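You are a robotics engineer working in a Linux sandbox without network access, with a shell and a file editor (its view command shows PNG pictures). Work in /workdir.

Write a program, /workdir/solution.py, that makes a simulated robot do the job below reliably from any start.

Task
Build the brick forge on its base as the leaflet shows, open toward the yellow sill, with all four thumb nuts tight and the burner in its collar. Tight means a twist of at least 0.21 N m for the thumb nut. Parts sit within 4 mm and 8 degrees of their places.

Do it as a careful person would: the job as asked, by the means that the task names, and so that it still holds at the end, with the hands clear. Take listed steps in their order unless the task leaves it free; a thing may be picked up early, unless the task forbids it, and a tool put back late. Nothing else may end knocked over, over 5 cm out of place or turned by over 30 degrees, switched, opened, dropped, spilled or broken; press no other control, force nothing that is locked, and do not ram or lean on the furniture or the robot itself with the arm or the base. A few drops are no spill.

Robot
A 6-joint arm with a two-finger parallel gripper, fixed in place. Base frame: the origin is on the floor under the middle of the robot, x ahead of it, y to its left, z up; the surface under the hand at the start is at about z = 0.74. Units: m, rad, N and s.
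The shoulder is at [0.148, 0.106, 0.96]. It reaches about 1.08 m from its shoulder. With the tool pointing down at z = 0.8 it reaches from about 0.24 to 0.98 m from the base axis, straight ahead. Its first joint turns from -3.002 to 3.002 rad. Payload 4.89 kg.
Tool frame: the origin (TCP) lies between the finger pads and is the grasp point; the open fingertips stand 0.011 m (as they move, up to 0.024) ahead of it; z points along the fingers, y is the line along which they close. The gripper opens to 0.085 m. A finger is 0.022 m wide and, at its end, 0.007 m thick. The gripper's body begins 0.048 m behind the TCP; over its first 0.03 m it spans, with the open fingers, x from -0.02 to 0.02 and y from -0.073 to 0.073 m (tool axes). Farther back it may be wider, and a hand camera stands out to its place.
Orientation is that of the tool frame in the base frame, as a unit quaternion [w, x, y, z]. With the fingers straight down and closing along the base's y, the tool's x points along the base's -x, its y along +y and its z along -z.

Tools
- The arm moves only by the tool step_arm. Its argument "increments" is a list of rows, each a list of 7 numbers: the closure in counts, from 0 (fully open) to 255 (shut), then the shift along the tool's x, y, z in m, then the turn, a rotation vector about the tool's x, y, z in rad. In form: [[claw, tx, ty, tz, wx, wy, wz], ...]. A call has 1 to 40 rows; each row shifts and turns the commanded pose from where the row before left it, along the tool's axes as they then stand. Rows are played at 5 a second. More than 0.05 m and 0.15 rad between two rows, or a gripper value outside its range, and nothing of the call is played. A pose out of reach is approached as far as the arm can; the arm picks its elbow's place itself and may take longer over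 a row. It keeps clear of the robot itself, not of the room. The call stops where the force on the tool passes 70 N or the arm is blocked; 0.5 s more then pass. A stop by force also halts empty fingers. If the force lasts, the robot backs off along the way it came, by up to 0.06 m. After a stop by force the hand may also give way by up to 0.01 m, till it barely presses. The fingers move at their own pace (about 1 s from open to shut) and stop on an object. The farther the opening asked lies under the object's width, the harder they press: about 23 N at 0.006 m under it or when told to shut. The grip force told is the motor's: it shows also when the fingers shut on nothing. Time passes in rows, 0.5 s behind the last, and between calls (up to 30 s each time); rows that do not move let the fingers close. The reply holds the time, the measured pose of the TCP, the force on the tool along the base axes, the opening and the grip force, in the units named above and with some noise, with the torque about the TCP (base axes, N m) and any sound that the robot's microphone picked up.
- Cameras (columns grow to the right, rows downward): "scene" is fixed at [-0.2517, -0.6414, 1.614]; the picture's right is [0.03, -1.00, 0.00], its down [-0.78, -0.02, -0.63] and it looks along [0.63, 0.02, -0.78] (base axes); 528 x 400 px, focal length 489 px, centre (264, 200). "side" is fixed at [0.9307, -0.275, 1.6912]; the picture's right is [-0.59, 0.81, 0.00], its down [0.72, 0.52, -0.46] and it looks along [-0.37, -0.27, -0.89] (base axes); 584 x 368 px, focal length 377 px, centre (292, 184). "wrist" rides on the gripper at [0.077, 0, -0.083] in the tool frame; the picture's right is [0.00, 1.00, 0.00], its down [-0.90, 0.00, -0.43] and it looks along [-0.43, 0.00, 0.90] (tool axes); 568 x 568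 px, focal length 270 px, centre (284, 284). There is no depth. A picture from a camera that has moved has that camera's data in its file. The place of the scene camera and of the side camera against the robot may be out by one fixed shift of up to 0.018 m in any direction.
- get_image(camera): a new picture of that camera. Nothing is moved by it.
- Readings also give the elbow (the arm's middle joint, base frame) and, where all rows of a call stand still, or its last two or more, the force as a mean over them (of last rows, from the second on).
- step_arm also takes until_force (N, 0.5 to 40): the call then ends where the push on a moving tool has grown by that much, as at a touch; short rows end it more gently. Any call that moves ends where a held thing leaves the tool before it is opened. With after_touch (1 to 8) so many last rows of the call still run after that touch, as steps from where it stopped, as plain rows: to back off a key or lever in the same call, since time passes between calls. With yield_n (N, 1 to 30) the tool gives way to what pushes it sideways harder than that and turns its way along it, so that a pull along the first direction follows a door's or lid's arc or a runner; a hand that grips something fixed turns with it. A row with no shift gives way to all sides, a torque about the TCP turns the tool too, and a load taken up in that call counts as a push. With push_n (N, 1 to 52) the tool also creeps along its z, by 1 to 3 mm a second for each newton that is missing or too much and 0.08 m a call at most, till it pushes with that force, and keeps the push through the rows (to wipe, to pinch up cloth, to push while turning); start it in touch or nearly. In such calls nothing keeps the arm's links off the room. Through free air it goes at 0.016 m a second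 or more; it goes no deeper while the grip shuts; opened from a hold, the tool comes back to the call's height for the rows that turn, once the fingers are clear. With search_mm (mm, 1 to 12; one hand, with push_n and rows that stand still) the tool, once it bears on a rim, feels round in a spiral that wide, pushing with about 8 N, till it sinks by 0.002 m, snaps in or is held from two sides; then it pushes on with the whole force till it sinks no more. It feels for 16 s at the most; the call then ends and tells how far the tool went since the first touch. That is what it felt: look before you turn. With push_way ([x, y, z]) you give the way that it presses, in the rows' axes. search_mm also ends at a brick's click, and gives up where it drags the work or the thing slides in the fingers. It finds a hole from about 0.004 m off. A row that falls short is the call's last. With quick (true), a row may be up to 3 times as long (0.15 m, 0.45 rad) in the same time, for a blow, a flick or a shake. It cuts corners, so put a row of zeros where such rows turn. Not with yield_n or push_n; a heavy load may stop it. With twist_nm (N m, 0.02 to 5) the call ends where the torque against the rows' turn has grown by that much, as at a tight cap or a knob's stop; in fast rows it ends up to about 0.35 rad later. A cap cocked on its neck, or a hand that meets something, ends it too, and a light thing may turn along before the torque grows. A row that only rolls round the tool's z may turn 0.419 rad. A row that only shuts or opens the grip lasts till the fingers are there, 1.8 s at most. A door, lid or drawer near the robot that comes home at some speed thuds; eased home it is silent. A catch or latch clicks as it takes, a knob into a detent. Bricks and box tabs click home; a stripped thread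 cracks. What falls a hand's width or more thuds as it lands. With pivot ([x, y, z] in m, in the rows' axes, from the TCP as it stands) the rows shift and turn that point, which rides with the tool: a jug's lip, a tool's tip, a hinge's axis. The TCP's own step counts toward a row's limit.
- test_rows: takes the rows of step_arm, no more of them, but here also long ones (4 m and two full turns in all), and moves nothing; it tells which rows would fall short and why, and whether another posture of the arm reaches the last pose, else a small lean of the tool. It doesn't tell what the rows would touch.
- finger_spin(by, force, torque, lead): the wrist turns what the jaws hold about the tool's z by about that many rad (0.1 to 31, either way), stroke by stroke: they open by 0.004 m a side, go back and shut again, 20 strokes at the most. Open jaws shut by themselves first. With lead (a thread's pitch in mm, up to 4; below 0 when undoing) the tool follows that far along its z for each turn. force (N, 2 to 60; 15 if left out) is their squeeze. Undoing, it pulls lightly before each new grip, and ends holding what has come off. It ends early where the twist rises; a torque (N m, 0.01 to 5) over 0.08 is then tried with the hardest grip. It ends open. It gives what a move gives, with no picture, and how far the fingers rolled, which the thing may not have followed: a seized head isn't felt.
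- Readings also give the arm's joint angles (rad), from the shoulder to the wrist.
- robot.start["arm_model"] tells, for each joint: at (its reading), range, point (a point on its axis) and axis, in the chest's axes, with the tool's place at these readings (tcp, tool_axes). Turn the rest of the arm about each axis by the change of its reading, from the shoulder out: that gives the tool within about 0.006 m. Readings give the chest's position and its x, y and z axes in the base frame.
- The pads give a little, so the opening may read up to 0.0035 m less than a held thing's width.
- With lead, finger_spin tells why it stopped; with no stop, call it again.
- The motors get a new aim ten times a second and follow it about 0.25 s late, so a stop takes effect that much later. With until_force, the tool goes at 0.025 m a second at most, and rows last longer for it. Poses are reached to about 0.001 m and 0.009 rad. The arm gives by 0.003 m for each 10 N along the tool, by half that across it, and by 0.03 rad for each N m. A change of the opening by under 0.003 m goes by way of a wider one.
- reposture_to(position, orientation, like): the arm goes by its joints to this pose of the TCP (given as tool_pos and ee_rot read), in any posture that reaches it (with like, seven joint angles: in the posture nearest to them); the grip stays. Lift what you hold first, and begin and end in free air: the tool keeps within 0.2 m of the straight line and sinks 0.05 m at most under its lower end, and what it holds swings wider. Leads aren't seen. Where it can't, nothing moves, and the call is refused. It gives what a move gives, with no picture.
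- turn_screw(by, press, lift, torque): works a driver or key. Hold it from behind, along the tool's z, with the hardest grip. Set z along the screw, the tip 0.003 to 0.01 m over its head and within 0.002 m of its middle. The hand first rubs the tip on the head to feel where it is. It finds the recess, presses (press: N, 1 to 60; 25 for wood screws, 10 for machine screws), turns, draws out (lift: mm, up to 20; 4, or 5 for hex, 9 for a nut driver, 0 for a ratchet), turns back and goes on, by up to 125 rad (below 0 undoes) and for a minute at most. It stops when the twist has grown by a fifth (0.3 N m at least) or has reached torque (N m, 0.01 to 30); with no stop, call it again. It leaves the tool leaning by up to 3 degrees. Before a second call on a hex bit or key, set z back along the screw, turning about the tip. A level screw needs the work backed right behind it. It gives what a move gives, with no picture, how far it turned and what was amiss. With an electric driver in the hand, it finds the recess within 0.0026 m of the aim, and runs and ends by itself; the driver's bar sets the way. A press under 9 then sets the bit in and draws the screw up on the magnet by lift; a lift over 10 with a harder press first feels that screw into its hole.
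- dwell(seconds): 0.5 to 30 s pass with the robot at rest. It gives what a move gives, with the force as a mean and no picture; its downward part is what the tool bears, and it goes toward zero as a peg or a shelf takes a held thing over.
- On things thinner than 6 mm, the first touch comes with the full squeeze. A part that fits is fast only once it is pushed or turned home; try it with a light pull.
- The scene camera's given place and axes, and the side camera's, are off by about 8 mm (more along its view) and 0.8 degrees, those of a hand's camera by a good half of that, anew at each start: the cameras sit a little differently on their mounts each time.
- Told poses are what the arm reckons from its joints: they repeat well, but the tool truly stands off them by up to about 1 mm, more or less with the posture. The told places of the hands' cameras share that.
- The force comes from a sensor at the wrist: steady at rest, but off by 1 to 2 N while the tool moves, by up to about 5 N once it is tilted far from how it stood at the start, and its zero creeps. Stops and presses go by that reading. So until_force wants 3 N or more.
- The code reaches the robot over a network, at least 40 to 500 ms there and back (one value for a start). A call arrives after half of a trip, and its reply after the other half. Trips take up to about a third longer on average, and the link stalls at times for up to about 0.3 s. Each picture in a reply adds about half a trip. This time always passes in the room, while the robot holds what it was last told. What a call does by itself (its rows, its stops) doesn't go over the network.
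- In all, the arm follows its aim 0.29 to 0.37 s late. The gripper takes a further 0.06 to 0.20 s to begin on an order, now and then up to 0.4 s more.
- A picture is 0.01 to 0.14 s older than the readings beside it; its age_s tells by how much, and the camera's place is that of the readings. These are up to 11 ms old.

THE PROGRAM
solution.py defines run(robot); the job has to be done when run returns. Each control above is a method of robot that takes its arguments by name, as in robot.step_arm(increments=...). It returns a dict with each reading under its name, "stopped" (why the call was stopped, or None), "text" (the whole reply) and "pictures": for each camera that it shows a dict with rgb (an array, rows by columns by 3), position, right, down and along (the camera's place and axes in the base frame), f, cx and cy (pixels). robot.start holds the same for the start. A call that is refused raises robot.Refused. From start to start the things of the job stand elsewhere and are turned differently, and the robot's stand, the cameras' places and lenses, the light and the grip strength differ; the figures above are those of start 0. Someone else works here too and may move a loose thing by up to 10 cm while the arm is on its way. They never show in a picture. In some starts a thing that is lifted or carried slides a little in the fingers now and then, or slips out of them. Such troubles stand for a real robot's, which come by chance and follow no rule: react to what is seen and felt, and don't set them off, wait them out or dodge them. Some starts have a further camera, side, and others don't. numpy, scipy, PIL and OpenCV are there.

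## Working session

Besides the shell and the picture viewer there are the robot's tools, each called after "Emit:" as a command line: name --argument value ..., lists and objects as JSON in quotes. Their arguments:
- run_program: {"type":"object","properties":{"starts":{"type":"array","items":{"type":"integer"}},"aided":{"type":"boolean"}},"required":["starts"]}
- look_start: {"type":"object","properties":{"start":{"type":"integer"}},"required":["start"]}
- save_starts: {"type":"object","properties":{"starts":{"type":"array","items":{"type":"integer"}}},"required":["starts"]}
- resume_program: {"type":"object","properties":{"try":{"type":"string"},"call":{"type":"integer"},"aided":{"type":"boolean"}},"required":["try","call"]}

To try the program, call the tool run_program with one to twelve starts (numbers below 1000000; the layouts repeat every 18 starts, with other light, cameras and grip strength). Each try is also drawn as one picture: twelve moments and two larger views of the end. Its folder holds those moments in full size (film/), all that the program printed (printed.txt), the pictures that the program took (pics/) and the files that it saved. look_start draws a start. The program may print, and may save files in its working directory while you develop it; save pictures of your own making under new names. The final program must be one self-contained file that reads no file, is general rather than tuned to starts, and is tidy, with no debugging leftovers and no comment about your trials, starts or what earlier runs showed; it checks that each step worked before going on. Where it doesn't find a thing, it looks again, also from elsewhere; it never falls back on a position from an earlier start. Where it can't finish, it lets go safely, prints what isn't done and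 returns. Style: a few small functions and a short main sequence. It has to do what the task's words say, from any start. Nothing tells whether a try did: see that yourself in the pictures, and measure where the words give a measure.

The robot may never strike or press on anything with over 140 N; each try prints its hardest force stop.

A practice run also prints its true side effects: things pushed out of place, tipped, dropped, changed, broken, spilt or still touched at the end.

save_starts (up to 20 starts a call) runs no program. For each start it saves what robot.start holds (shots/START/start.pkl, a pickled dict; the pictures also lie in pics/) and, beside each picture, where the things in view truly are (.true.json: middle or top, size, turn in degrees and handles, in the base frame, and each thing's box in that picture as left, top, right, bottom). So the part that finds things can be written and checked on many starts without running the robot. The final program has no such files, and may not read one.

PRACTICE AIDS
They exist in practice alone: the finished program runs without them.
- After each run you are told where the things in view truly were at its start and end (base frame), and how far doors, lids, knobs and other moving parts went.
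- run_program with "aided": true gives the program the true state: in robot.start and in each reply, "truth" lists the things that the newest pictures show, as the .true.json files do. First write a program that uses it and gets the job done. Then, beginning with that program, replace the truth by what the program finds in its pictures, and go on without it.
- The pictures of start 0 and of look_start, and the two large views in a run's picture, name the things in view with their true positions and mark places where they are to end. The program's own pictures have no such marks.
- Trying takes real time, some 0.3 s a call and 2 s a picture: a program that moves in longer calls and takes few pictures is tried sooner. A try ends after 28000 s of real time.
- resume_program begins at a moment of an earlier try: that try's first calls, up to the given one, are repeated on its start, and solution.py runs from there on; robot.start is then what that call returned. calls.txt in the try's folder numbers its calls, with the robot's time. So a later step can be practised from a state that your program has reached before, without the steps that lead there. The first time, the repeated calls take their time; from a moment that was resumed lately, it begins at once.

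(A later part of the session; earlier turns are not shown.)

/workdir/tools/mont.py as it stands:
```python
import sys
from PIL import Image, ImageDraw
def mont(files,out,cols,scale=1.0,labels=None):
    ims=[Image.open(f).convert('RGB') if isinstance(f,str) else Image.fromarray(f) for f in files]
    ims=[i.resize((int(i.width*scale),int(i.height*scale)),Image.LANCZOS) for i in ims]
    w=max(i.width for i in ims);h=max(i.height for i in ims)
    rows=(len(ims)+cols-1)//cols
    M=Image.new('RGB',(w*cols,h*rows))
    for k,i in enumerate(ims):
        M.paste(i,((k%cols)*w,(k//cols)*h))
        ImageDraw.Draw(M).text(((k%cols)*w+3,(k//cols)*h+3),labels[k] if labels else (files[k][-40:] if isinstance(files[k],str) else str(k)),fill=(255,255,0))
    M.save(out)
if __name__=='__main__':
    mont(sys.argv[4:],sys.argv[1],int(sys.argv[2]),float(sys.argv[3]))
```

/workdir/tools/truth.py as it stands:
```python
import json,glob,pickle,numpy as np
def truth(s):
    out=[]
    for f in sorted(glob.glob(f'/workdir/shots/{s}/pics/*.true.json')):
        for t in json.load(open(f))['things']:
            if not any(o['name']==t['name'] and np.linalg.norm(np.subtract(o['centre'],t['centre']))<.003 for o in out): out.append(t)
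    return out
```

```bash
cd /workdir && cat src/g_job.py tools/debug.py tools/build.sh tools/nospin.py
```

```text
# ---------------------------------------------------------------- handling the parts

TWIST = 0.28


def ring(radius, count):
    return [radius * heading(2 * np.pi * i / count - np.pi / 2) for i in range(count)]


def at_goal(frame, goal, distance=0.004, angle=0.1):
    return apart(frame, goal) < distance and np.linalg.norm(turn_of(inv(goal) @ frame)) < angle


def choose(bench, slot):
    """The next plan, and whether it fills the slot rather than laying a part aside."""
    if len(bench.built) < 9 and (option := bench.put_aside(bench.hemmed_in())):
        return option, False
    parts = [thing for thing in bench.loose if thing.kind == slot.kind]
    if options := list(filter(None, (bench.filling(slot, part, bench.relief(part)) for part in parts))):
        return min(options, key=lambda option: option.cost), True
    busy = [part.frame for part in parts] + [bench.base.frame @ slot.places[0]]
    in_the_way = [thing for thing in bench.loose if any(0 < apart(thing.frame, frame) < 0.15 for frame in busy)]
    if parts and (option := bench.put_aside(parts, slot) or bench.put_aside(in_the_way)):
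        return option, False
    raise Trouble("no grip on it was found" if parts else "it was not found")


def pick(arm, bench, option):
    """Has two close looks at a loose part, and takes it."""
    thing = option.thing
    travel(arm, bench, raised(thing.frame @ option.grip, thing.frame[2, 3] + 0.13))
    arm.grip(option.opening)
    for _ in range(2):
        view = arm.look()
        if any(bench.gone(other, [view]) for other in bench.loose if apart(other.frame, thing.frame) < 0.15):
            raise Trouble("something has been moved")
        seen = fit(thing, [view], [0.005, 0.005, 0.001, 0.01, 0.01, 0.05], bench.others(thing))
        moved, thing.frame = not at_goal(seen.frame, thing.frame, 0.006, 0.25), seen.frame
        if moved or seen.support < 0.4:
            raise Trouble("it is not where it was")
        arm.move(above(thing.frame @ option.grip, 0.045))
    tool = thing.frame @ option.grip
    if not arm.feel(tool, 5, 0.004) and apart(arm.tool, tool) > 0.003:
        raise Trouble("the fingers met something")
    arm.grip(0)
    if abs(arm.opening - WIDTHS[thing.kind] + 0.001) > 0.004:
        arm.release(option.opening)
        raise Trouble("the grip missed")
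    bench.loose.remove(thing)
    arm.load = Thing(thing.kind, inv(option.grip))
    arm.move(above(arm.aim, 0.045), stride=0.015)


def see_load(arm, bench):
    """Takes a picture and finds in it how the held thing now sits in the fingers."""
    view, kind = arm.look(), arm.load.kind
    slack = [0.004, 0.001, 0.004, 0.004, 0.15, 0.004] if kind in BRICKS else [0.003] * 3 + [0.1] * 3
    slips = [pose((x, 0, z), pitch * Y) for x, z, pitch in grid((0, -0.008, 0.008), (0, 0.007), (0, -0.2, 0.2))]
    fits = [fit(Thing(kind, arm.tool @ slip @ arm.load.frame), [view], slack, [bench.base], (14, 10, 7, 4, 3, 3))
            for slip in slips]
    seen = max(fits, key=lambda thing: thing.support + 0.03 * (thing is fits[0]))
    if seen.support < 0.4:
        raise Trouble("it sits askew in the fingers")
    arm.load = Thing(kind, inv(arm.tool) @ seen.frame)
    return view


def lay_down(arm, bench, goal, opening):
    """Sets the held thing down on the bench."""
    travel(arm, bench, arm.holding(goal, 0.03))
    with contextlib.suppress(Trouble):
        see_load(arm, bench)
    arm.move(arm.holding(goal, 0.03))
    arm.feel(arm.holding(goal, -0.012), 5)
    bench.loose.append(Thing(arm.load.kind, goal))
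    arm.release(opening)


def free_hand(arm, bench):
    """Gets the hand up out of the way, and empty."""
    arm.feel(raised(above(arm.aim, 0.04), 0), 15, 0.004)
    if arm.load:
        relief = bench.relief()
        travel(arm, bench, raised(upright(carry(bench.desk, np.array([-0.2, 0, 0.28])), bearing(bench.desk[:3, 0])), 0))
        if option := plan(arm.held, bench.shelves(arm.held, relief), relief, [Grip(0, inv(arm.load.frame))]):
            lay_down(arm, bench, option.goal, option.release)
        else:
            arm.feel(shifted(arm.aim, (BENCH - arm.aim[2, 3]) * Z), 5, 0.004)
            arm.release(arm.opening + 0.016)


def align(arm, bench, slot, place):
    """Holds the part just over its way in, by pictures that show both; gives its goal."""
    for _ in range(4):
        view = see_load(arm, bench)
        if not bench.follow_base([view], [arm.held]) and not bench.built:
            raise Trouble("the base is not where it was")
        goal = bench.base.frame @ place
        if slot.kind == "burner":
            roof = next(part for part in bench.forge if part.kind == "roof")
            goal[:2, 3] = fit(roof, [view], [0.002, 0.002, 1e-5, 1e-5, 1e-5, 0.01], [arm.held]).frame[:2, 3]
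        settled = at_goal(arm.held.frame, shifted(goal, (slot.depth + 0.008) * Z), 0.003, 0.05)
        arm.move(arm.holding(goal, slot.depth + 0.008))
        if settled:
            break
    return goal


def centre(arm):
    """Feels for the play that the held part has, and goes to the middle of it."""
    middle = arm.aim
    for way in arm.held.frame[:3, :2].T:
        walls = []
        for side in (1, -1):
            arm.play([shifted(middle, side * 0.0022 * way)] * 2)
            walls.append((arm.tool - middle)[:3, 3] @ way)
        middle = shifted(middle, np.mean(walls) * way)
    return middle


def stand_straight(arm, goal, nudge):
    """Backs off a little, sets the part straight and in the middle of its play; gives its height over the goal."""
    height = max(arm.held.frame[2, 3] - goal[2, 3], 0) + 0.002
    arm.move(arm.holding(goal, height))
    arm.move(shifted(arm.aim if arm.load.kind == "burner" else centre(arm), nudge))
    return height


def slide_in(arm, bench, slot, goal):
    """Lets the part down over the rods or into the collar; tells whether it came to rest at its goal."""
    axes = bench.base.frame[:3, :3]
    entered = arm.feel(arm.holding(goal, slot.depth - 0.012), 4)
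    see_load(arm, bench)
    if not entered or not at_goal(arm.held.frame, shifted(goal, (slot.depth - 0.012) * Z), 0.004, 0.06):
        return False
    for nudge in [0 * Z] + ring(0.0007, 4):
        height = stand_straight(arm, goal, axes @ nudge)
        touched = not arm.feel(shifted(arm.aim, axes @ slot.snug - (height + 0.004) * Z), 5)
        see_load(arm, bench)
        if touched and abs(arm.held.frame[2, 3] - goal[2, 3]) < 0.0035 and at_goal(arm.held.frame, goal, 0.005, 0.06):
            return True
    stand_straight(arm, goal, 0 * Z)
    return False


def start_nut(arm, goal):
    """Sets the nut on its rod and gives it a first turn; tells whether it then holds against a pull."""
    arm.move(arm.holding(goal, 0.015))
    for force in (4, 6):
        arm.feel(shifted(arm.aim, (goal[2, 3] + 0.003 - arm.held.frame[2, 3]) * Z), force, 0.001)
    axis, start = pose(arm.held.frame[:3, 3]), arm.aim
    turn = [axis @ pose(-(0.0008 + 0.0002 * angle) * Z, -angle * Z) @ inv(axis) @ start for angle in np.linspace(0, 1.5, 13)]
    if arm.play(turn, twist_nm=0.15) and not arm.feel(shifted(arm.aim, 0.004 * Z), 4, 0.001):
        return True
    arm.move(shifted(start, 0.001 * Z))
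    return False


def mount(arm, bench, slot, option):
    """Carries the held part to its place, feels it in and lets go of it."""
    place = inv(bench.base.frame) @ option.goal
    travel(arm, bench, arm.holding(option.goal, slot.depth + 0.025))
    for offset in [0 * Z] + ring(0.0015, 6) + [0 * Z] + ring(0.003, 6):
        goal = shifted(align(arm, bench, slot, place), offset)
        arm.move(arm.holding(goal, slot.depth + 0.008))
        if start_nut(arm, goal) if slot.kind == "nut" else slide_in(arm, bench, slot, goal):
            return arm.release(option.release)
        if not arm.feel(shifted(arm.aim, (goal[2, 3] + slot.depth + 0.012 - arm.held.frame[2, 3]) * Z), 12, 0.004):
            arm.release(option.release)
            raise Trouble("it jammed")
    raise Trouble("it would not go in")


def built_in(bench, slot, views):
    """The part that these pictures show in its place, if there is one; a nut need only be on its rod."""
    goal = bench.base.frame @ slot.places[0]
    starts = [shifted(goal, lift * Z) for lift in ((0, 0.008) if slot.kind == "nut" else [0])]
    seen = max((fit(Thing(slot.kind, start), views, [0.003] * 3 + [0.03] * 3, bench.others()) for start in starts),
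               key=lambda thing: thing.support)
    if seen.support > 0.45 and any(at_goal(seen.frame, start, 0.005, 0.12) for start in starts):
        return seen


def build_in(arm, bench, slot):
    """Gets a part into this slot, whatever comes between."""
    for _ in range(10):
        try:
            search(arm, bench, slot.kind)
            option, direct = choose(bench, slot)
            pick(arm, bench, option)
            if not direct:
                lay_down(arm, bench, option.goal, option.release)
                continue
            mount(arm, bench, slot, option)
            views = [arm.look()]
            bench.follow_base(views, [Thing(slot.kind, option.goal)])
            if not built_in(bench, slot, views):
                raise Trouble("it is not seen in its place")
        except Trouble as trouble:
            print(f"{slot.kind}: {trouble}")
            spot = arm.tool[:3, 3]
            free_hand(arm, bench)
            views = look_round(arm, bench, spot)
            if not built_in(bench, slot, views):
                bench.find_parts(views)
                continue
        return bench.built.append(Thing(slot.kind, slot.places[0]))
    raise Trouble(f"the {slot.kind} could not be built in")


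def tighten(arm, bench, slot):
    """Spins a started nut down until it is tight, and sees that it sits on the roof."""
    goal = bench.base.frame @ slot.places[0]
    nut = bench.built.pop()
    for _ in range(3):
        seen = built_in(bench, slot, [arm.look()])
        spot = (seen.frame if seen else goal)[:3, 3] + 0.006 * Z
        tool = grip_at("nut", spot, bearing(spot))
        arm.move(raised(above(tool, 0.045), 0))
        arm.grip(0.046)
        arm.move(above(tool, 0.025))
        arm.feel(tool, 5, 0.004)
        tight = any(arm.spin(TWIST) for _ in range(5))
        arm.release(0.046)
        seen = built_in(bench, slot, [arm.look()])
        if tight and seen and seen.frame[2, 3] < goal[2, 3] + 0.003:
            return bench.built.append(nut)
    raise Trouble("a nut could not be tightened")


def run(robot):
    arm, bench = Arm(robot), None
    try:
        bench = survey(arm)
        for slot in SLOTS:
            build_in(arm, bench, slot)
            if slot.kind == "nut":
                tighten(arm, bench, slot)
        print("The forge is built.")
    except (Trouble, robot.Refused) as trouble:
        left = SLOTS[len(bench.built) if bench else 0:]
        print(f"Stopped: {trouble}.  Not built in: {', '.join(slot.kind for slot in left)}.")
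    with contextlib.suppress(Trouble, robot.Refused):
        free_hand(arm, bench)
        arm.move(raised(arm.aim, 1.12))


# ================= development only
import pickle, time, traceback
from PIL import Image
np.set_printoptions(precision=1,suppress=True,linewidth=200)
G=globals(); D=dict(n=0,arm=None,bench=None,truth=[],views=[])
SKIP_SPIN=False
KIND={'forge base':'base','forge roof':'roof','gas burner':'burner','thumb nut':'nut'}
def dv(a,b): return f"{np.round((a[:3,3]-b[:3,3])*1000,1)}{np.round(np.degrees(turn_of(a@inv(b))),1)}".replace('  ',' ').replace('[ ','[')
def now(): return f"{D['arm'].reading['time']:.0f}s#{D['n']}"
def true_near(t):
    c=t.frame@np.array([0,{'base':-.01}.get(t.kind,0),{'base':.052,'roof':.015}.get(t.kind,0),1])
    m=[x for x in D['truth'] if KIND.get(x['name'],x['name'].split()[0])==t.kind and np.linalg.norm(x['centre']-c[:3])<.03]
    return f" err{np.round((c[:3]-m[0]['centre'])*1000,1)} tilt {np.degrees(tilt(t.frame)):.0f}/{m[0]['tilt']}" if m else ''
def overlay(view,things,name):
    im=view.rgb.copy()
    for t in things:
        p,_=edges(t.kind,carry(inv(t.frame),view.eye)); p=carry(t.frame,p); p=p[view.shows(p,things)]
        if len(p):
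            for u,v in view.project(p): cv2.circle(im,(int(u*16),int(v*16)),8,(0,255,255),-1,cv2.LINE_AA,4)
    Image.fromarray(im).save(name+'.jpg',quality=88)
class Spy:
    def __init__(s,r): s.r=r; s.start=r.start; s.Refused=r.Refused
    def __getattr__(s,k):
        def f(**kw):
            D['n']+=1; out=getattr(s.r,k)(**kw)
            if k=='get_image': D['truth']=out.get('truth',[])
            snd=[l for l in out['text'].split('\n') if l.startswith(('sound','heard'))]
            if k=='finger_spin': print('    spin',now(),out['tool_pos'],out['fingers rolled'],out['stopped'],snd)
            elif snd or out['stopped'] and not ('until_force' in kw and 'touch' in out['stopped']+'touch'): print('    !!',now(),out['stopped'],snd,out['tool_pos'],out['wrist_force'])
            return out
        return f
def spy(name,after,owner=None):
    old=getattr(owner,name) if owner else G[name]
    def new(*a,**k):
        try: r=old(*a,**k)
        except Trouble as e:
            if not getattr(e,'told',0): e.told=1; print('  TROUBLE in',name,now(),e); snap()
            raise
        after(r,*a,**k); return r
    setattr(owner,name,new) if owner else G.__setitem__(name,new)
def snap():
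    a,b=D['arm'],D['bench']
    if b and D['views']: overlay(D['views'][-1],b.others()+([a.held] if a.load else []),f"t{D['n']}")
def on_look(v,arm):
    D['views'].append(v); del D['views'][:-3]
    pickle.dump(dict(rgb=cv2.imencode('.png',v.rgb)[1],f=v.f,told=v.told,tool=v.tool,opening=v.opening,mount=arm.camera.mount,wood=arm.camera.wood,truth=D['truth'],load=arm.load and (arm.load.kind,arm.load.frame),things=D['bench'] and [(t.kind,t.frame) for t in D['bench'].others()]),open(f"v{D['n']}.pkl",'wb'))
spy('look',on_look,Arm)
def on_survey(b,arm): D['bench']=b; print('survey',now(),'missing',b.missing(),'base',round(b.base.support,2),true_near(b.base),arm.camera.mount[:3,3]*1000)
spy('survey',on_survey)
lean=lambda T:round(np.degrees(np.pi-tilt(T)))
spy('choose',lambda r,b,s:print(len(b.built),s.kind,now(),'direct' if r[1] else 'ASIDE '+r[0].thing.kind,np.round(r[0].thing.frame[:3,3]*1000),f'cost {r[0].cost:.1f} lean {lean(r[0].thing.frame@r[0].grip)},{lean(r[0].goal@r[0].grip)} open {r[0].opening*1000:.0f},{r[0].release*1000:.0f}'))
spy('pick',lambda r,a,b,o:print('  picked',now(),a.opening,a.reading['gripper_force']))
old_see=see_load
def see_load(arm,bench):
    before=arm.load.frame; v=old_see(arm,bench); s=fit(arm.held,[v],[1e-5]*6,[bench.base],(3,)).support
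    print('   load',now(),dv(arm.load.frame,before),f'{s:.2f} z {arm.held.frame[2,3]*1000:.1f}',true_near(arm.held)); return v
spy('see_load',lambda *a:0)
old_follow=Bench.follow_base
def follow(self,views,way=()):
    before=self.base.frame; ok=old_follow(self,views,way); print('   base',ok,dv(self.base.frame,before),f'{self.base.support:.2f}',true_near(self.base)); return ok
Bench.follow_base=follow
spy('centre',lambda r,a:print('   centre',dv(r,D['pre'])[:16]))
old_centre=centre
def centre(arm): D['pre']=arm.aim; return old_centre(arm)
spy('feel',lambda r,a,g,f,*k:(not r) and print('   touch',now(),f,dv(a.tool,g).split(']')[0]+']'),Arm)
spy('slide_in',lambda r,a,b,s,g:print('  slide_in',r,dv(a.held.frame,g)))
spy('start_nut',lambda r,a,g:print('  start_nut',r,dv(a.held.frame,g)))
spy('built_in',lambda r,b,s,v:print('  built_in',r and (dv(r.frame,b.base.frame@s.places[0]),round(r.support,2),true_near(r))))
spy('gone',lambda r,b,t,v:r and print('  gone',t.kind,np.round(t.frame[:3,3]*1000)),Bench)
spy('discover',lambda r,*a,**k:D['bench'] and print('  found',[(t.kind,np.round(t.frame[:3,3]*1000),round(t.support,2),true_near(t)) for t in r]))
for n in ('mount','lay_down','tighten','align','free_hand','look_round','build_in'): spy(n,lambda *a:0)
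old_init=Arm.__init__
def init(self,robot): old_init(self,robot); D['arm']=self
Arm.__init__=init
old_run=run
def run(robot):
    if SKIP_SPIN: G['tighten']=lambda *a:0
    t0=time.time()
    try: old_run(Spy(robot))
    except Exception: traceback.print_exc(file=__import__('sys').stdout)
    print('real',round(time.time()-t0),'cpu',round(time.process_time()))
#!/bin/bash
cd /workdir; cat src/[a-z]_*.py > solution.py; for f in "$@"; do cat tools/$f.py >> solution.py; done; python3 -m py_compile solution.py && wc -l solution.py; rm -rf __pycache__
SKIP_SPIN=True
```

```bash
cd /workdir && ls runs | tail -8; cat runs/017_start20/printed.txt | cut -c1-200 | head -330 | tail -215
```

```text
013_start5
014_start3
015_start5
016_start5
017_start18
017_start19
017_start20
017_start21
   centre [0.2 -0.2 0. ][-
   touch 259s#129 5 [1.2 -0.9 3.1]
   load 259s#130 [0.1 -0. -0.4][-0. -0.1 -0.1] 0.97 z 779.9  err[ 0.4  0.9 -0.1] tilt 0/0
  slide_in True [1.1 -0.7 -0.5][-0.1 -0.2 -0.1]
   base True [-0.3 0. -0. ][-0. 0. -0.] 0.88  err[0.1 0.4 0.3] tilt 0/0
  built_in ('[1.2 -0.7 -0.7][-0.3 0.1 -0.2]', np.float64(0.95), ' err[ 0.2  1.  -0.4] tilt 0/0')
3 medium 263s#133 direct [ 671. -535.  766.] cost 0.8 lean 1,0 open 52,52
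  picked 280s#142 0.036 43.3
   load 283s#144 [0.4 0.4 0.9][0.1 -0.2 0. ] 0.91 z 933.0  err[-0.1  1.1 -0. ] tilt 0/1
   base True [0.4 -0. -0. ][0. -0.  0.1] 0.93  err[0.5 0.4 0.3] tilt 0/0
   load 285s#146 [0.2 -0. -0.2][0.1 -0.  0. ] 0.91 z 916.7  err[-0.2  1.  -0.3] tilt 0/1
   base True [-0.2 0.2 0. ][0. -0. -0.] 0.91  err[0.3 0.5 0.3] tilt 0/0
   load 291s#150 [-0.2 0.4 0.5][0.1 0.1 0. ] 0.94 z 895.8  err[ 0.1  0.8 -0.2] tilt 1/1
   centre [0.4 -0.2 -0. ][
   touch 311s#158 5 [-0.8 -0.4 3.5]
   load 311s#159 [-0.2 -0.5 -0.2][0. -0.1 -0. ] 0.89 z 812.0  err[ 0.3  0.7 -0. ] tilt 0/0
  slide_in True [-0. -0.6 -0.3][-0.2 -0.3 -0.7]
   base True [-0.1 -0. -0. ][0. -0. 0.] 0.89  err[0.1 0.5 0.3] tilt 0/0
  built_in ('[0.1 -0.4 -0.3][-0.3 -0.1 -0.7]', np.float64(1.0), ' err[0.2 0.8 0. ] tilt 0/0')
4 medium 315s#162 direct [ 283. -549.  756.] cost 0.9 lean 0,0 open 52,52
  picked 331s#171 0.036 42.6
   load 335s#173 [0.6 0.3 0.8][0.1 0.6 0. ] 0.89 z 932.6  err[ 0.4  1.2 -0.4] tilt 1/1
   base True [-0.1 -0.2 -0. ][0. 0. -0.] 0.92  err[-0.   0.3  0.3] tilt 0/0
   load 337s#175 [0. -0.  0.3][0. 0. -0.] 0.89 z 916.3  err[ 0.1  1.  -0.7] tilt 0/0
   base True [-0.1 -0.1 -0. ][-0. 0. 0.] 0.90  err[-0.2  0.2  0.3] tilt 0/0
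   load 344s#179 [-0.2 0.2 -0.4][0. -0.1 -0. ] 0.84 z 896.9  err[ 0.5  0.9 -0.1] tilt 0/0
   centre [0.7 0. 0. ][-0.
   touch 354s#186 5 [1.4 0.2 78. ]
   load 354s#187 [0. -0.  0.1][0. 0. 0.] 0.88 z 886.2  err[0.3 0.7 0.2] tilt 0/0
   centre [0.4 -0.2 -0. ][
   touch 364s#194 5 [0.3 0.4 77.5]
   load 364s#195 [0.1 0.1 0.1][0. -0.1 -0.1] 0.89 z 885.8  err[ 0.5  0.6 -0.2] tilt 1/1
   centre [0.7 0.2 -0. ][0
   touch 382s#202 5 [1.2 0.3 3.6]
   load 382s#203 [-0.1 0.1 -0.2][0. -0.1 -0. ] 0.93 z 812.1  err[0.7 0.4 0.1] tilt 0/0
  slide_in True [0.9 -0.7 -0.2][-0.4 0.1 0.5]
   base True [0.4 0.2 0. ][-0.  0. -0.1] 0.93  err[0.2 0.4 0.3] tilt 0/0
  built_in ('[0.6 -1. -0.2][-0.5 0.2 0.6]', np.float64(0.99), ' err[0.6 0.3 0.1] tilt 1/0')
5 plain 386s#206 direct [  80. -704.  756.] cost 1.1 lean 0,0 open 52,52
  picked 404s#215 0.036 42.8
   load 408s#217 [0.2 -0.2 1.6][-0.1 -0.  0.1] 0.99 z 869.5  err[0.3 0.5 0.5] tilt 0/1
   base True [-0.2 -0.2 0. ][0. 0. 0.3] 0.71  err[-0.1  0.2  0.3] tilt 0/0
   load 411s#219 [0.  0. -0.1][-0.1 -0.2 -0.1] 0.98 z 852.9  err[ 0.   0.5 -0.1] tilt 0/0
   base True [0.6 0.9 -0. ][0. -0. -0.8] 0.82  err[0.7 1.1 0.3] tilt 0/0
   touch 416s#222 4 [0.  1.2 11.6]
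   load 416s#223 [-0.2 0.  0.2][-0.  0.2 0. ] 0.98 z 843.7  err[ 0.2  0.1 -0.3] tilt 0/1
  slide_in False [-0.1 1. 31.4][-0.1 -0.2 -0.2]
   load 419s#225 [0.1 0.2 -0.3][-0. 0. -0.] 0.99 z 855.9  err[ 0.3  0.2 -0.1] tilt 0/1
   base True [-0.1 -0.6 0. ][0. 0. 0.4] 0.91  err[0.5 0.5 0.3] tilt 0/0
   load 421s#227 [-0.2 -0.  0.3][-0.  0.1 0. ] 0.99 z 851.9  err[ 0.9  0.9 -0.1] tilt 0/1
   base True [0.1 -0.3 0. ][0. 0. 0.] 0.93  err[0.6 0.2 0.3] tilt 0/0
   touch 426s#230 4 [-0.4 -0.2 11.6]
   load 426s#231 [0.4 0.1 -0.2][-0. -0. 0.] 0.98 z 844.2  err[0.3 0.9 0.2] tilt 0/0
  slide_in False [-0.2 -0. 31.9][-0.1 0.3 -0.1]
   load 428s#233 [0.1 -0.3 0.3][-0. -0. -0.] 0.99 z 855.9  err[ 0.2  1.1 -0.1] tilt 0/0
   base True [0. 0.3 0. ][0. 0. 0.] 0.91  err[0.6 0.4 0.3] tilt 0/0
   load 430s#235 [-0.  0.2 -0.5][-0. 0. 0.] 0.98 z 852.7  err[ 0.2  0.7 -0.3] tilt 0/1
   base True [-0. -0.1 0. ][0. 0. -0.] 0.94  err[0.6 0.4 0.3] tilt 0/0
   touch 436s#238 4 [0.4 0.2 11.2]
   load 436s#239 [-0.1 -0.2 0.2][0. 0. 0.1] 0.97 z 843.4  err[-0.1  0.2  0.4] tilt 0/1
  slide_in False [0.1 0.3 31. ][0.3 -0.1 -0. ]
   load 438s#241 [0. 0.1 0.1][-0. 0. 0.] 0.99 z 856.1  err[1.1 0.5 0.1] tilt 0/0
   base True [-1.1 -0.7 0. ][0. 0. 0.] 0.79  err[-0.6 -0.3  0.3] tilt 0/0
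   load 440s#243 [0.1 0.2 0. ][-0. -0. -0.] 0.99 z 852.8  err[ 0.9  1.  -0.2] tilt 0/0
   base True [0.4 0.2 0. ][0. 0. 0.3] 0.83  err[-0.2 -0.2  0.3] tilt 0/0
   load 447s#247 [-0.2 -0.1 -0.9][0. -0.9 0.1] 0.87 z 833.5  err[0.2 0.5 0.5] tilt 1/1
   centre [-0.1 -0.2 0. ][
   touch 459s#254 5 [0.3 0.1 5.6]
   load 459s#255 [-0.3 0.  0.8][0. -0. -0.] 0.77 z 813.1  err[0.2 0.7 0.1] tilt 0/1
  slide_in True [-0.1 -0.4 0.7][-0.3 0.2 0.1]
   base True [0.7 0.7 0. ][0.  0. -0.3] 0.65  err[0.5 0.6 0.3] tilt 0/0
  built_in ('[0.6 0.2 -0.6][-0.3 0.4 0.4]', np.float64(0.92), ' err[ 0.1  1.  -0.3] tilt 1/0')
6 long 463s#258 direct [ 782. -475.  765.] cost 1.0 lean 1,0 open 52,52
  picked 481s#267 0.036 42.6
   load 485s#269 [-0.5 0.1 1.6][0.1 -0.6 0.1] 0.95 z 932.8  err[ 1.   0.6 -0.2] tilt 1/0
   base True [-0.  0.2 0. ][0. -0.  0.2] 0.91  err[0.5 0.7 0.3] tilt 0/0
   load 487s#271 [-0. -0.1 -0.1][0. -0.1 0. ] 0.97 z 916.9  err[ 0.6  0.7 -0.1] tilt 0/1
   base True [-0.1 -0.2 -0. ][0.  0. -0.1] 0.91  err[0.4 0.5 0.3] tilt 0/0
   load 494s#275 [-0.2 -0.2 0. ][0. -0. -0.1] 0.95 z 896.8  err[ 0.7  0.4 -0.2] tilt 0/1
   centre [0.2 -0.3 0. ][0
   touch 509s#282 5 [0.2 0.4 3.9]
   load 509s#283 [0.3 0.3 -0. ][0.1 0.1 0.1] 0.96 z 844.3  err[0.7 0.4 0.3] tilt 0/0
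  slide_in True [1.3 -0.5 -0. ][-0.2 0.4 -0.1]
   base True [0.2 -0.1 0. ][0. -0. -0.] 0.89  err[0.6 0.4 0.3] tilt 0/0
  built_in ('[0.5 -0.3 -0.7][-0.1 0.4 0. ]', np.float64(1.0), ' err[ 0.1  0.5 -0.4] tilt 0/0')
7 short 513s#286 direct [ 165. -558.  756.] cost 1.1 lean 0,0 open 52,52
  picked 530s#295 0.036 42.5
   load 536s#297 [0. 0.5 3.6][0.  0.5 -0. ] 0.85 z 929.6  err[ 0.6  0.2 -0.4] tilt 0/1
   base True [0.1 -0.1 -0. ][0. -0. -0.1] 0.91  err[0.7 0.4 0.3] tilt 0/0
   load 538s#299 [0.3 0.1 0.1][0.  0.1 -0. ] 0.86 z 916.4  err[ 0.6  1.2 -0.6] tilt 0/0
   base True [-0.3 0.4 -0. ][0. -0. 0.] 0.89  err[0.4 0.8 0.3] tilt 0/0
   load 545s#303 [-0.2 -0.6 0.1][0. 0. -0.] 0.88 z 896.6  err[ 0.7  0.8 -0.4] tilt 0/0
   centre [-0.1 -0.9 0. ][
   touch 560s#310 5 [0.5 -0.9 3.2]
   load 560s#311 [0.1 0.2 -0.2][-0.  0.2 0.1] 0.89 z 843.7  err[-0.1  0.3 -0.3] tilt 0/0
  slide_in True [0.3 -1.4 -0.6][-0.4 0.1 -0.4]
   base True [-0.2 -0.5 -0. ][0. -0. -0.] 0.87  err[0.3 0.3 0.3] tilt 0/0
  built_in ('[0.4 -1.2 -0.9][-0.1 -0.2 -0.4]', np.float64(0.94), ' err[-0.2  0.  -0.5] tilt 0/0')
8 short 564s#314 direct [  17. -863.  762.] cost 1.3 lean 7,0 open 52,52
  gone short [  17. -863.  762.]
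  TROUBLE in pick 572s#319 something has been moved
short: something has been moved
   base True [-0.6 -1.1 -0. ][-0. -0. -0.4] 0.72  err[-0.3 -0.8  0.3] tilt 0/0
  gone short [  17. -863.  762.]
  built_in ('[-0.3 -0.6 -0.1][0.8 -0.7 0.8]', np.float64(0.46), '')
9 roof 589s#326 direct [ 293. -915.  770.] cost 2.2 lean 10,10 open 48,48
  picked 606s#335 0.0307 42.4
   load 610s#337 [-0.4 0.2 1. ][1.1 -0.2 6.7] 0.85 z 926.1  err[0.5 0.3 0.1] tilt 0/0
   base True [0.5 1.1 0. ][-0. -0.  0.4] 0.89  err[0.2 0.3 0.3] tilt 0/0
   load 612s#339 [-0.3 -0.1 0.5][-0. -0.1 0.1] 0.86 z 911.1  err[0.1 0.7 0.1] tilt 0/0
   base True [-0. -0.2 -0. ][-0. -0. -0.1] 0.88  err[0.2 0.  0.3] tilt 0/0
   load 619s#343 [0.2 -0.1 -0.7][-0.1 0. -0. ] 0.83 z 891.1  err[0.1 0.6 0.1] tilt 0/0
   centre [-0.2 0.1 -0. ][
   touch 631s#350 5 [0.5 -0.9 4. ]
   load 631s#351 [0.1 0.2 0.3][0.1 -0.  0.2] 0.80 z 871.1  err[0.6 0.2 0.1] tilt 0/0
  slide_in True [0.5 -0.7 -0.3][-0.1 0. -0. ]
   base True [-0.  0.2 -0. ][-0. -0. 0.] 0.81  err[0.2 0.3 0.3] tilt 0/0
  built_in ('[0.5 -1. -0.5][-0.1 0.1 -0.1]', np.float64(0.86), ' err[ 0.6  0.1 -0.2] tilt 0/0')
10 nut 635s#354 direct [ 823. -385.  748.] cost 0.1 lean 1,0 open 46,46
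  picked 654s#363 0.0299 42.9
   load 658s#365 [0. 0.1 0.2][-0.5 0.9 -0. ] 0.98 z 925.5  err[0.3 0.1 0.5] tilt 1/1
   base True [0.3 0.1 -0. ][-0. 0. -0.] 0.86  err[0.4 0.4 0.3] tilt 0/0
   load 660s#367 [-0.4 0.3 -0.1][-0.1 -0.1 -0. ] 0.93 z 908.7  err[ 0.5  1.  -0.3] tilt 1/1
   base True [0.4 -0.2 -0. ][-0. 0. -0.] 0.83  err[0.8 0.2 0.3] tilt 0/0
   touch 668s#371 4 [-0.2 -0.2 5.2]
   touch 670s#372 6 [0. 0. 4.5]
   touch 675s#374 4 [0.1 -0.4 -3.3]
  start_nut True [-0.1 -0.6 7.1][-0.1  0. -85.7]
   base True [0.  0.1 -0. ][-0.  0.  0.1] 0.77  err[0.8 0.3 0.3] tilt 0/0
  built_in ('[-1.1 -0.5 5.6][0. 0. -0.]', np.float64(0.96), ' err[-0.2  0.2 -1.1] tilt 0/0')
11 nut 678s#377 direct [ 604. -357.  758.] cost 0.1 lean 2,0 open 46,46
  picked 697s#386 0.0304 43.0
   load 701s#388 [1.5 0.1 1.6][0.7 2.8 -0. ] 0.95 z 923.4  err[0.7 1.  0.4] tilt 3/1
   base True [-0.9 -0.1 -0. ][-0. -0. -0.1] 0.82  err[-0.1  0.2  0.3] tilt 0/0
   load 703s#390 [0.2 0. -0.7][-0.4 0.9 -0.1] 1.00 z 909.0  err[-0.1  0.4  0. ] tilt 1/1
   base True [0.1 -0.1 -0. ][-0. -0. 0.] 0.75  err[-0.   0.1  0.3] tilt 0/0
   touch 710s#394 4 [0.6 -0.2 7.7]
   touch 713s#395 6 [0.2 0.2 4.8]
   touch 718s#397 4 [0.4 -0.3 -3.1]
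  start_nut True [1.1 -0.3 7.6][0.3  0. -85.9]
   base False [0. 0. 0.][-0. 0. -0.] 0.75  err[-0.   0.1  0.3] tilt 0/0
  built_in ('[-0.5 -0.6 5.5][-0.7 0.4 0. ]', np.float64(0.85), ' err[-0.7 -0.1 -1.1] tilt 1/0')
12 nut 722s#400 direct [ 357. -452.  749.] cost 0.2 lean 5,0 open 46,46
  gone nut [ 357. -452.  749.]
  TROUBLE in pick 728s#403 something has been moved
nut: something has been moved
   base True [0.6 0. -0. ][-0. -0. -0.] 0.67  err[0.6 0.1 0.3] tilt 0/0
  built_in None
  found []
12 nut 741s#410 direct [ 357. -452.  749.] cost 0.2 lean 5,0 open 46,46
  gone nut [ 357. -452.  749.]
  TROUBLE in pick 748s#413 something has been moved
nut: something has been moved
   base True [-0.1 0.2 -0. ][-0. -0.  0.1] 0.65  err[0.6 0.3 0.3] tilt 0/0
  built_in None
  found []
12 nut 762s#420 direct [ 357. -452.  749.] cost 0.2 lean 5,0 open 46,46
  gone nut [ 357. -452.  749.]
  TROUBLE in pick 769s#423 something has been moved
nut: something has been moved
   base True [-0.1 -0.1 -0. ][-0. -0. -0.2] 0.69  err[0.4 0.2 0.3] tilt 0/0
  built_in None
  found []
12 nut 782s#430 direct [ 357. -452.  749.] cost 0.2 lean 5,0 open 46,46
  gone nut [ 357. -452.  749.]
  TROUBLE in pick 789s#433 something has been moved
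nut: something has been moved
   base True [-0.  0.2 -0. ][-0. -0.  0.1] 0.67  err[0.4 0.4 0.3] tilt 0/0
  built_in None
  found []
12 nut 802s#440 direct [ 357. -452.  749.] cost 0.2 lean 5,0 open 46,46
  gone nut [ 357. -452.  749.]
  TROUBLE in pick 809s#443 something has been moved
nut: something has been moved
   base True [0.1 -0.1 0. ][-0. -0. -0.] 0.70  err[0.5 0.3 0.3] tilt 0/0
  built_in None
  found []
12 nut 822s#450 direct [ 357. -452.  749.] cost 0.2 lean 5,0 open 46,46
  gone nut [ 357. -452.  749.]
  TROUBLE in pick 829s#453 something has been moved
nut: something has been moved
   base True [-0.1 0.2 -0. ][-0. -0. -0.] 0.71  err[0.5 0.5 0.3] tilt 0/0
  built_in None
  found []
12 nut 842s#460 direct [ 357. -452.  749.] cost 0.2 lean 5,0 open 46,46
  gone nut [ 357. -452.  749.]
  TROUBLE in pick 849s#463 something has been moved
nut: something has been moved
   base True [-0. -0.1 -0. ][-0. -0. 0.] 0.70  err[0.5 0.4 0.3] tilt 0/0
  built_in None
  found []
12 nut 862s#470 direct [ 357. -452.  749.] cost 0.2 lean 5,0 open 46,46
  gone nut [ 357. -452.  749.]
  TROUBLE in pick 869s#473 something has been moved
nut: something has been moved
   base True [0.  0.2 -0. ][-0. -0.  0.1] 0.67  err[0.5 0.6 0.3] tilt 0/0
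  built_in None
  found []
12 nut 883s#480 direct [ 357. -452.  749.] cost 0.2 lean 5,0 open 46,46
  gone nut [ 357. -452.  749.]
  TROUBLE in pick 889s#483 something has been moved
nut: something has been moved
   base True [0.1 -0.2 -0. ][-0. 0. 0.] 0.68  err[0.6 0.4 0.3] tilt 0/0
  built_in None
  found []
12 nut 903s#490 direct [ 357. -452.  749.] cost 0.2 lean 5,0 open 46,46
  gone nut [ 357. -452.  749.]
  TROUBLE in pick 909s#493 something has been moved
nut: something has been moved
   base True [-0.3 0.1 -0. ][-0. -0. -0.2] 0.70  err[0.3 0.6 0.3] tilt 0/0
  built_in None
  found []
  TROUBLE in build_in 923s#500 the nut could not be built in
Stopped: the nut could not be built in.  Not built in: nut, nut, burner.
real 1225 cpu 70
```

```bash
cd /workdir && cat tools/off.py; cat tools/show.sh; ls runs/017_start20 | head -50
```

```text
import sys,os,pickle,time; sys.path.insert(0,'/workdir/tools')
import glob
src=''.join(open(f).read() for f in sorted(glob.glob('/workdir/src/[a-z]_*.py')))
exec(compile(src,'/workdir/v/forge.py','exec')); open('/workdir/v/forge.py','w').write(src)
from truth import truth
from mont import mont
np.set_printoptions(precision=4,suppress=True,linewidth=170)
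NAMES=['first']+['sur%d'%i for i in range(6)]+['cal%d'%i for i in range(4)]
def mkview(f,cam):
    r=pickle.load(open(f,'rb')); p,q,w=r['pose']; T=pose(p); T[:3,:3]=Rotation.from_quat([*q[1:],q[0]]).as_matrix()
    return View(r['pictures']['wrist'],T,w,cam)
def views_of(s):
    cam=Camera(); V=[mkview(f'/workdir/runs/{"006" if s<9 else "007"}_start{s}/{n}.pkl',cam) for n in NAMES]
    f=f'/workdir/v/cam{s}.pkl'
    if not os.path.exists(f): cam.wood,cam.mount=wood_colour(V),camera_mount(V); pickle.dump((cam.mount,cam.wood),open(f,'wb'))
    cam.mount,cam.wood=pickle.load(open(f,'rb')); return V
KIND={'forge base':'base','forge roof':'roof','gas burner':'burner','thumb nut':'nut'}
def true_thing(t):
    k=KIND.get(t['name'],t['name'].split()[0]); F=pose(t['centre'],np.radians(t['yaw']+180*(k=='short'))*Z)
    if k=='base': F=F@pose((0,.01,-.052))
    if k=='roof': F=F@pose((0,0,-.015))
    th=Thing(k,F); th.tilt=t['tilt']; return th
def true_things(s): return [true_thing(t) for t in truth(s)]
def draw(view,things,scale=2,others=()):
    im=cv2.resize(np.clip(view.rgb*(125/np.median(view.rgb[:300,:,0])),0,255).astype('uint8'),None,fx=scale,fy=scale,interpolation=cv2.INTER_CUBIC)
    for t in things:
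        p,_=edges(t.kind,carry(inv(t.frame),view.eye)); p=carry(t.frame,p); p=p[view.shows(p,[t,*others])]
        for u,v in (view.project(p)+.5)*scale-.5: cv2.circle(im,(int(u*16),int(v*16)),12,(0,255,255),-1,cv2.LINE_AA,4)
    return im
#!/bin/bash
cut -c1-${2:-230} $1/printed.txt | sed -e 's/array(//g; s/)//g; s/  */ /g; s/\[ /[/g; s/ ,/,/g; s/ \]/]/g; s/\[\]$//' | grep -v -e '^chest' -e '^elbow' -e '^joint' -e '^ee_rot'
calls.txt
film
film.png
pics
printed.txt
solution.py
t319.jpg
t403.jpg
t413.jpg
t423.jpg
t433.jpg
t443.jpg
t453.jpg
t463.jpg
t473.jpg
t483.jpg
t493.jpg
t500.jpg
v10.pkl
v101.pkl
v104.pkl
v107.pkl
v109.pkl
v115.pkl
v117.pkl
v12.pkl
v121.pkl
v130.pkl
v133.pkl
v136.pkl
v138.pkl
v14.pkl
v144.pkl
v146.pkl
v150.pkl
v159.pkl
v16.pkl
v162.pkl
v165.pkl
v167.pkl
v173.pkl
v175.pkl
v179.pkl
v18.pkl
v187.pkl
v195.pkl
v2.pkl
v20.pkl
v203.pkl
v206.pkl
```

View /workdir/runs/017_start20/t403.jpg

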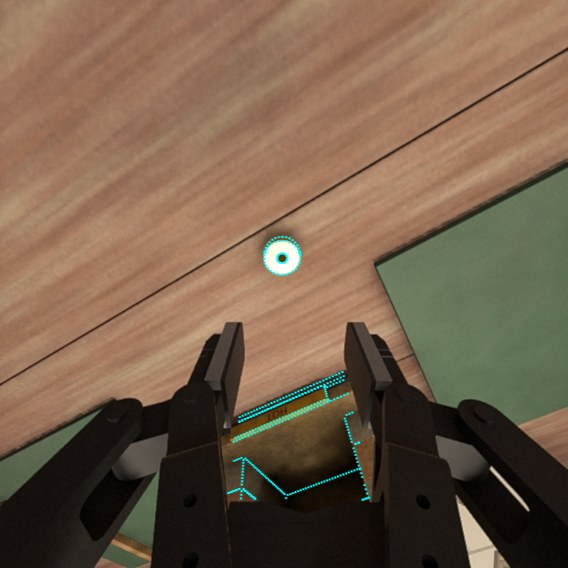

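```bash
cd /workdir && cut -c1-200 runs/017_start18/printed.txt | grep -n -v -e '   load' -e '   base' -e centre | head -90
```

```text
1:survey 34s#22 missing ['medium'] base 0.83  err[ 0.2  0.3 -1. ] tilt 0/0 [-5.3  1.9  6.1]
2:0 long 34s#22 direct [ 769. -465.  764.] cost 7.1 lean 10,10 open 52,52
3:  picked 80s#31 0.036 41.7
10:   touch 102s#46 5 [0.4  0.7 110.2]
13:   touch 112s#54 5 [0.4  0.6 109.9]
16:   touch 121s#62 5 [0.5  0.3 110. ]
19:   touch 130s#70 5 [1.3  0.6 109.8]
22:   touch 140s#78 5 [0.  1.2 110. ]
25:  slide_in False [0.4 -0.5 107.5][-0.1 -0.6 -0.6]
32:   touch 170s#100 5 [0.7  0.1 108.3]
35:   touch 179s#108 5 [0.3  0.6 109.7]
38:   touch 189s#116 5 [0.8  1. 110.2]
41:   touch 198s#124 5 [1.7  0.9 110.1]
44:   touch 208s#132 5 [-0.2  0.7 110. ]
47:  slide_in False [0.  -0.1 107.5][-0.3 0.3 0.2]
54:   touch 247s#155 5 [0.5 1. 21.8]
57:   touch 258s#163 5 [0. 0.2 7.3]
59:  slide_in True [-1.3 0.3 3.1][0.2 0.3 -0.4]
61:  built_in ('[0.1 0.2 0.1][-0.1 0.2 0.3]', np.float64(0.99), ' err[ 0.1  0.1 -0.9] tilt 0/0')
62:1 short 262s#167 direct [ 348. -694.  763.] cost 5.5 lean 9,0 open 52,52
63:  picked 281s#176 0.036 40.7
64:    !! 281s#177 stopped in row 8: the held thing left the tool; the commanded pose is now the measured one ['heard: thud'] [0.3683, -0.6926, 0.9738] [1.0, -0.4, -0.8]
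65:  TROUBLE in mount 283s#177 it slipped out of the fingers
66:short: it slipped out of the fingers
68:  built_in None
69:  found [('short', array([ 366., -702.,  763.]), np.float64(0.92), ' err[-0.2  0.7 -0.3] tilt 7/8')]
70:1 short 300s#184 direct [ 366. -702.  763.] cost 5.3 lean 7,0 open 52,52
71:  picked 320s#193 0.036 40.8
78:   touch 355s#209 5 [-1. -0.6 35.6]
81:   touch 368s#217 5 [-0.5 -0.3 3.7]
83:  slide_in True [-0.2 -0.2 0.1][-0.4 0.5 0. ]
85:  built_in ('[-0.1 0.3 -0.2][-0.3 -0.2 -0.1]', np.float64(0.98), ' err[ 0.2 -0.1 -1.2] tilt 0/0')
86:2 short 372s#221 direct [ 296. -558.  755.] cost 7.0 lean 0,0 open 52,52
87:  picked 392s#230 0.036 41.9
94:   touch 429s#246 5 [-0.3 -1.2 4.1]
96:  slide_in True [-0. -1.4 0.1][0.4 -0.2 -0.7]
98:  built_in ('[-0.7 -0.5 -0.6][0.6 0.3 -0.8]', np.float64(0.96), ' err[ 0.3 -0.3 -1.6] tilt 1/0')
99:3 medium 433s#250 direct [ 742. -534.  764.] cost 0.9 lean 0,0 open 52,52
100:  picked 450s#259 0.036 42.2
107:   touch 482s#275 5 [-0.2 0.4 3.4]
109:  slide_in True [0.3 -0.3 -0.3][-0.2 0.2 0.4]
111:  built_in ('[0.2 -0.1 -0.3][-0.1 0.4 0.5]', np.float64(0.99), ' err[ 0.7  0.6 -1.4] tilt 0/0')
113:  found []
114:  found []
115:  found []
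116:  found []
118:  found []
120:  found []
122:  found []
124:  found []
126:  found []
128:  found []
129:  found []
130:  found []
131:  found []
133:  found [('medium', array([ 881., -426.,  756.]), np.float64(0.58), ' err[-4.8 -3.4 -5.9] tilt 74/22')]
134:4 medium 596s#327 ASIDE nut [ 445. -456.  748.] cost 0.0 lean 1,0 open 46,46
135:  gone nut [ 445. -456.  748.]
136:  TROUBLE in pick 607s#330 something has been moved
137:medium: something has been moved
139:  built_in None
140:  found []
141:  TROUBLE in choose 620s#337 no grip on it was found
142:medium: no grip on it was found
144:  built_in None
145:  found []
146:  TROUBLE in choose 635s#344 no grip on it was found
147:medium: no grip on it was found
149:  built_in None
150:  found []
151:  TROUBLE in choose 650s#351 no grip on it was found
152:medium: no grip on it was found
154:  built_in None
155:  found []
156:4 medium 665s#358 ASIDE nut [ 445. -456.  748.] cost 0.0 lean 1,0 open 46,46
157:  gone nut [ 445. -456.  748.]
158:  TROUBLE in pick 672s#361 something has been moved
159:medium: something has been moved
161:  built_in None
162:  found []
163:4 medium 685s#368 ASIDE nut [ 445. -456.  748.] cost 0.0 lean 1,0 open 46,46
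164:  gone nut [ 445. -456.  748.]
165:  TROUBLE in pick 692s#371 something has been moved
166:medium: something has been moved
168:  built_in None
169:  found []
170:4 medium 705s#378 ASIDE nut [ 445. -456.  748.] cost 0.0 lean 1,0 open 46,46
171:  gone nut [ 445. -456.  748.]
172:  TROUBLE in pick 712s#381 something has been moved
173:medium: something has been moved
```

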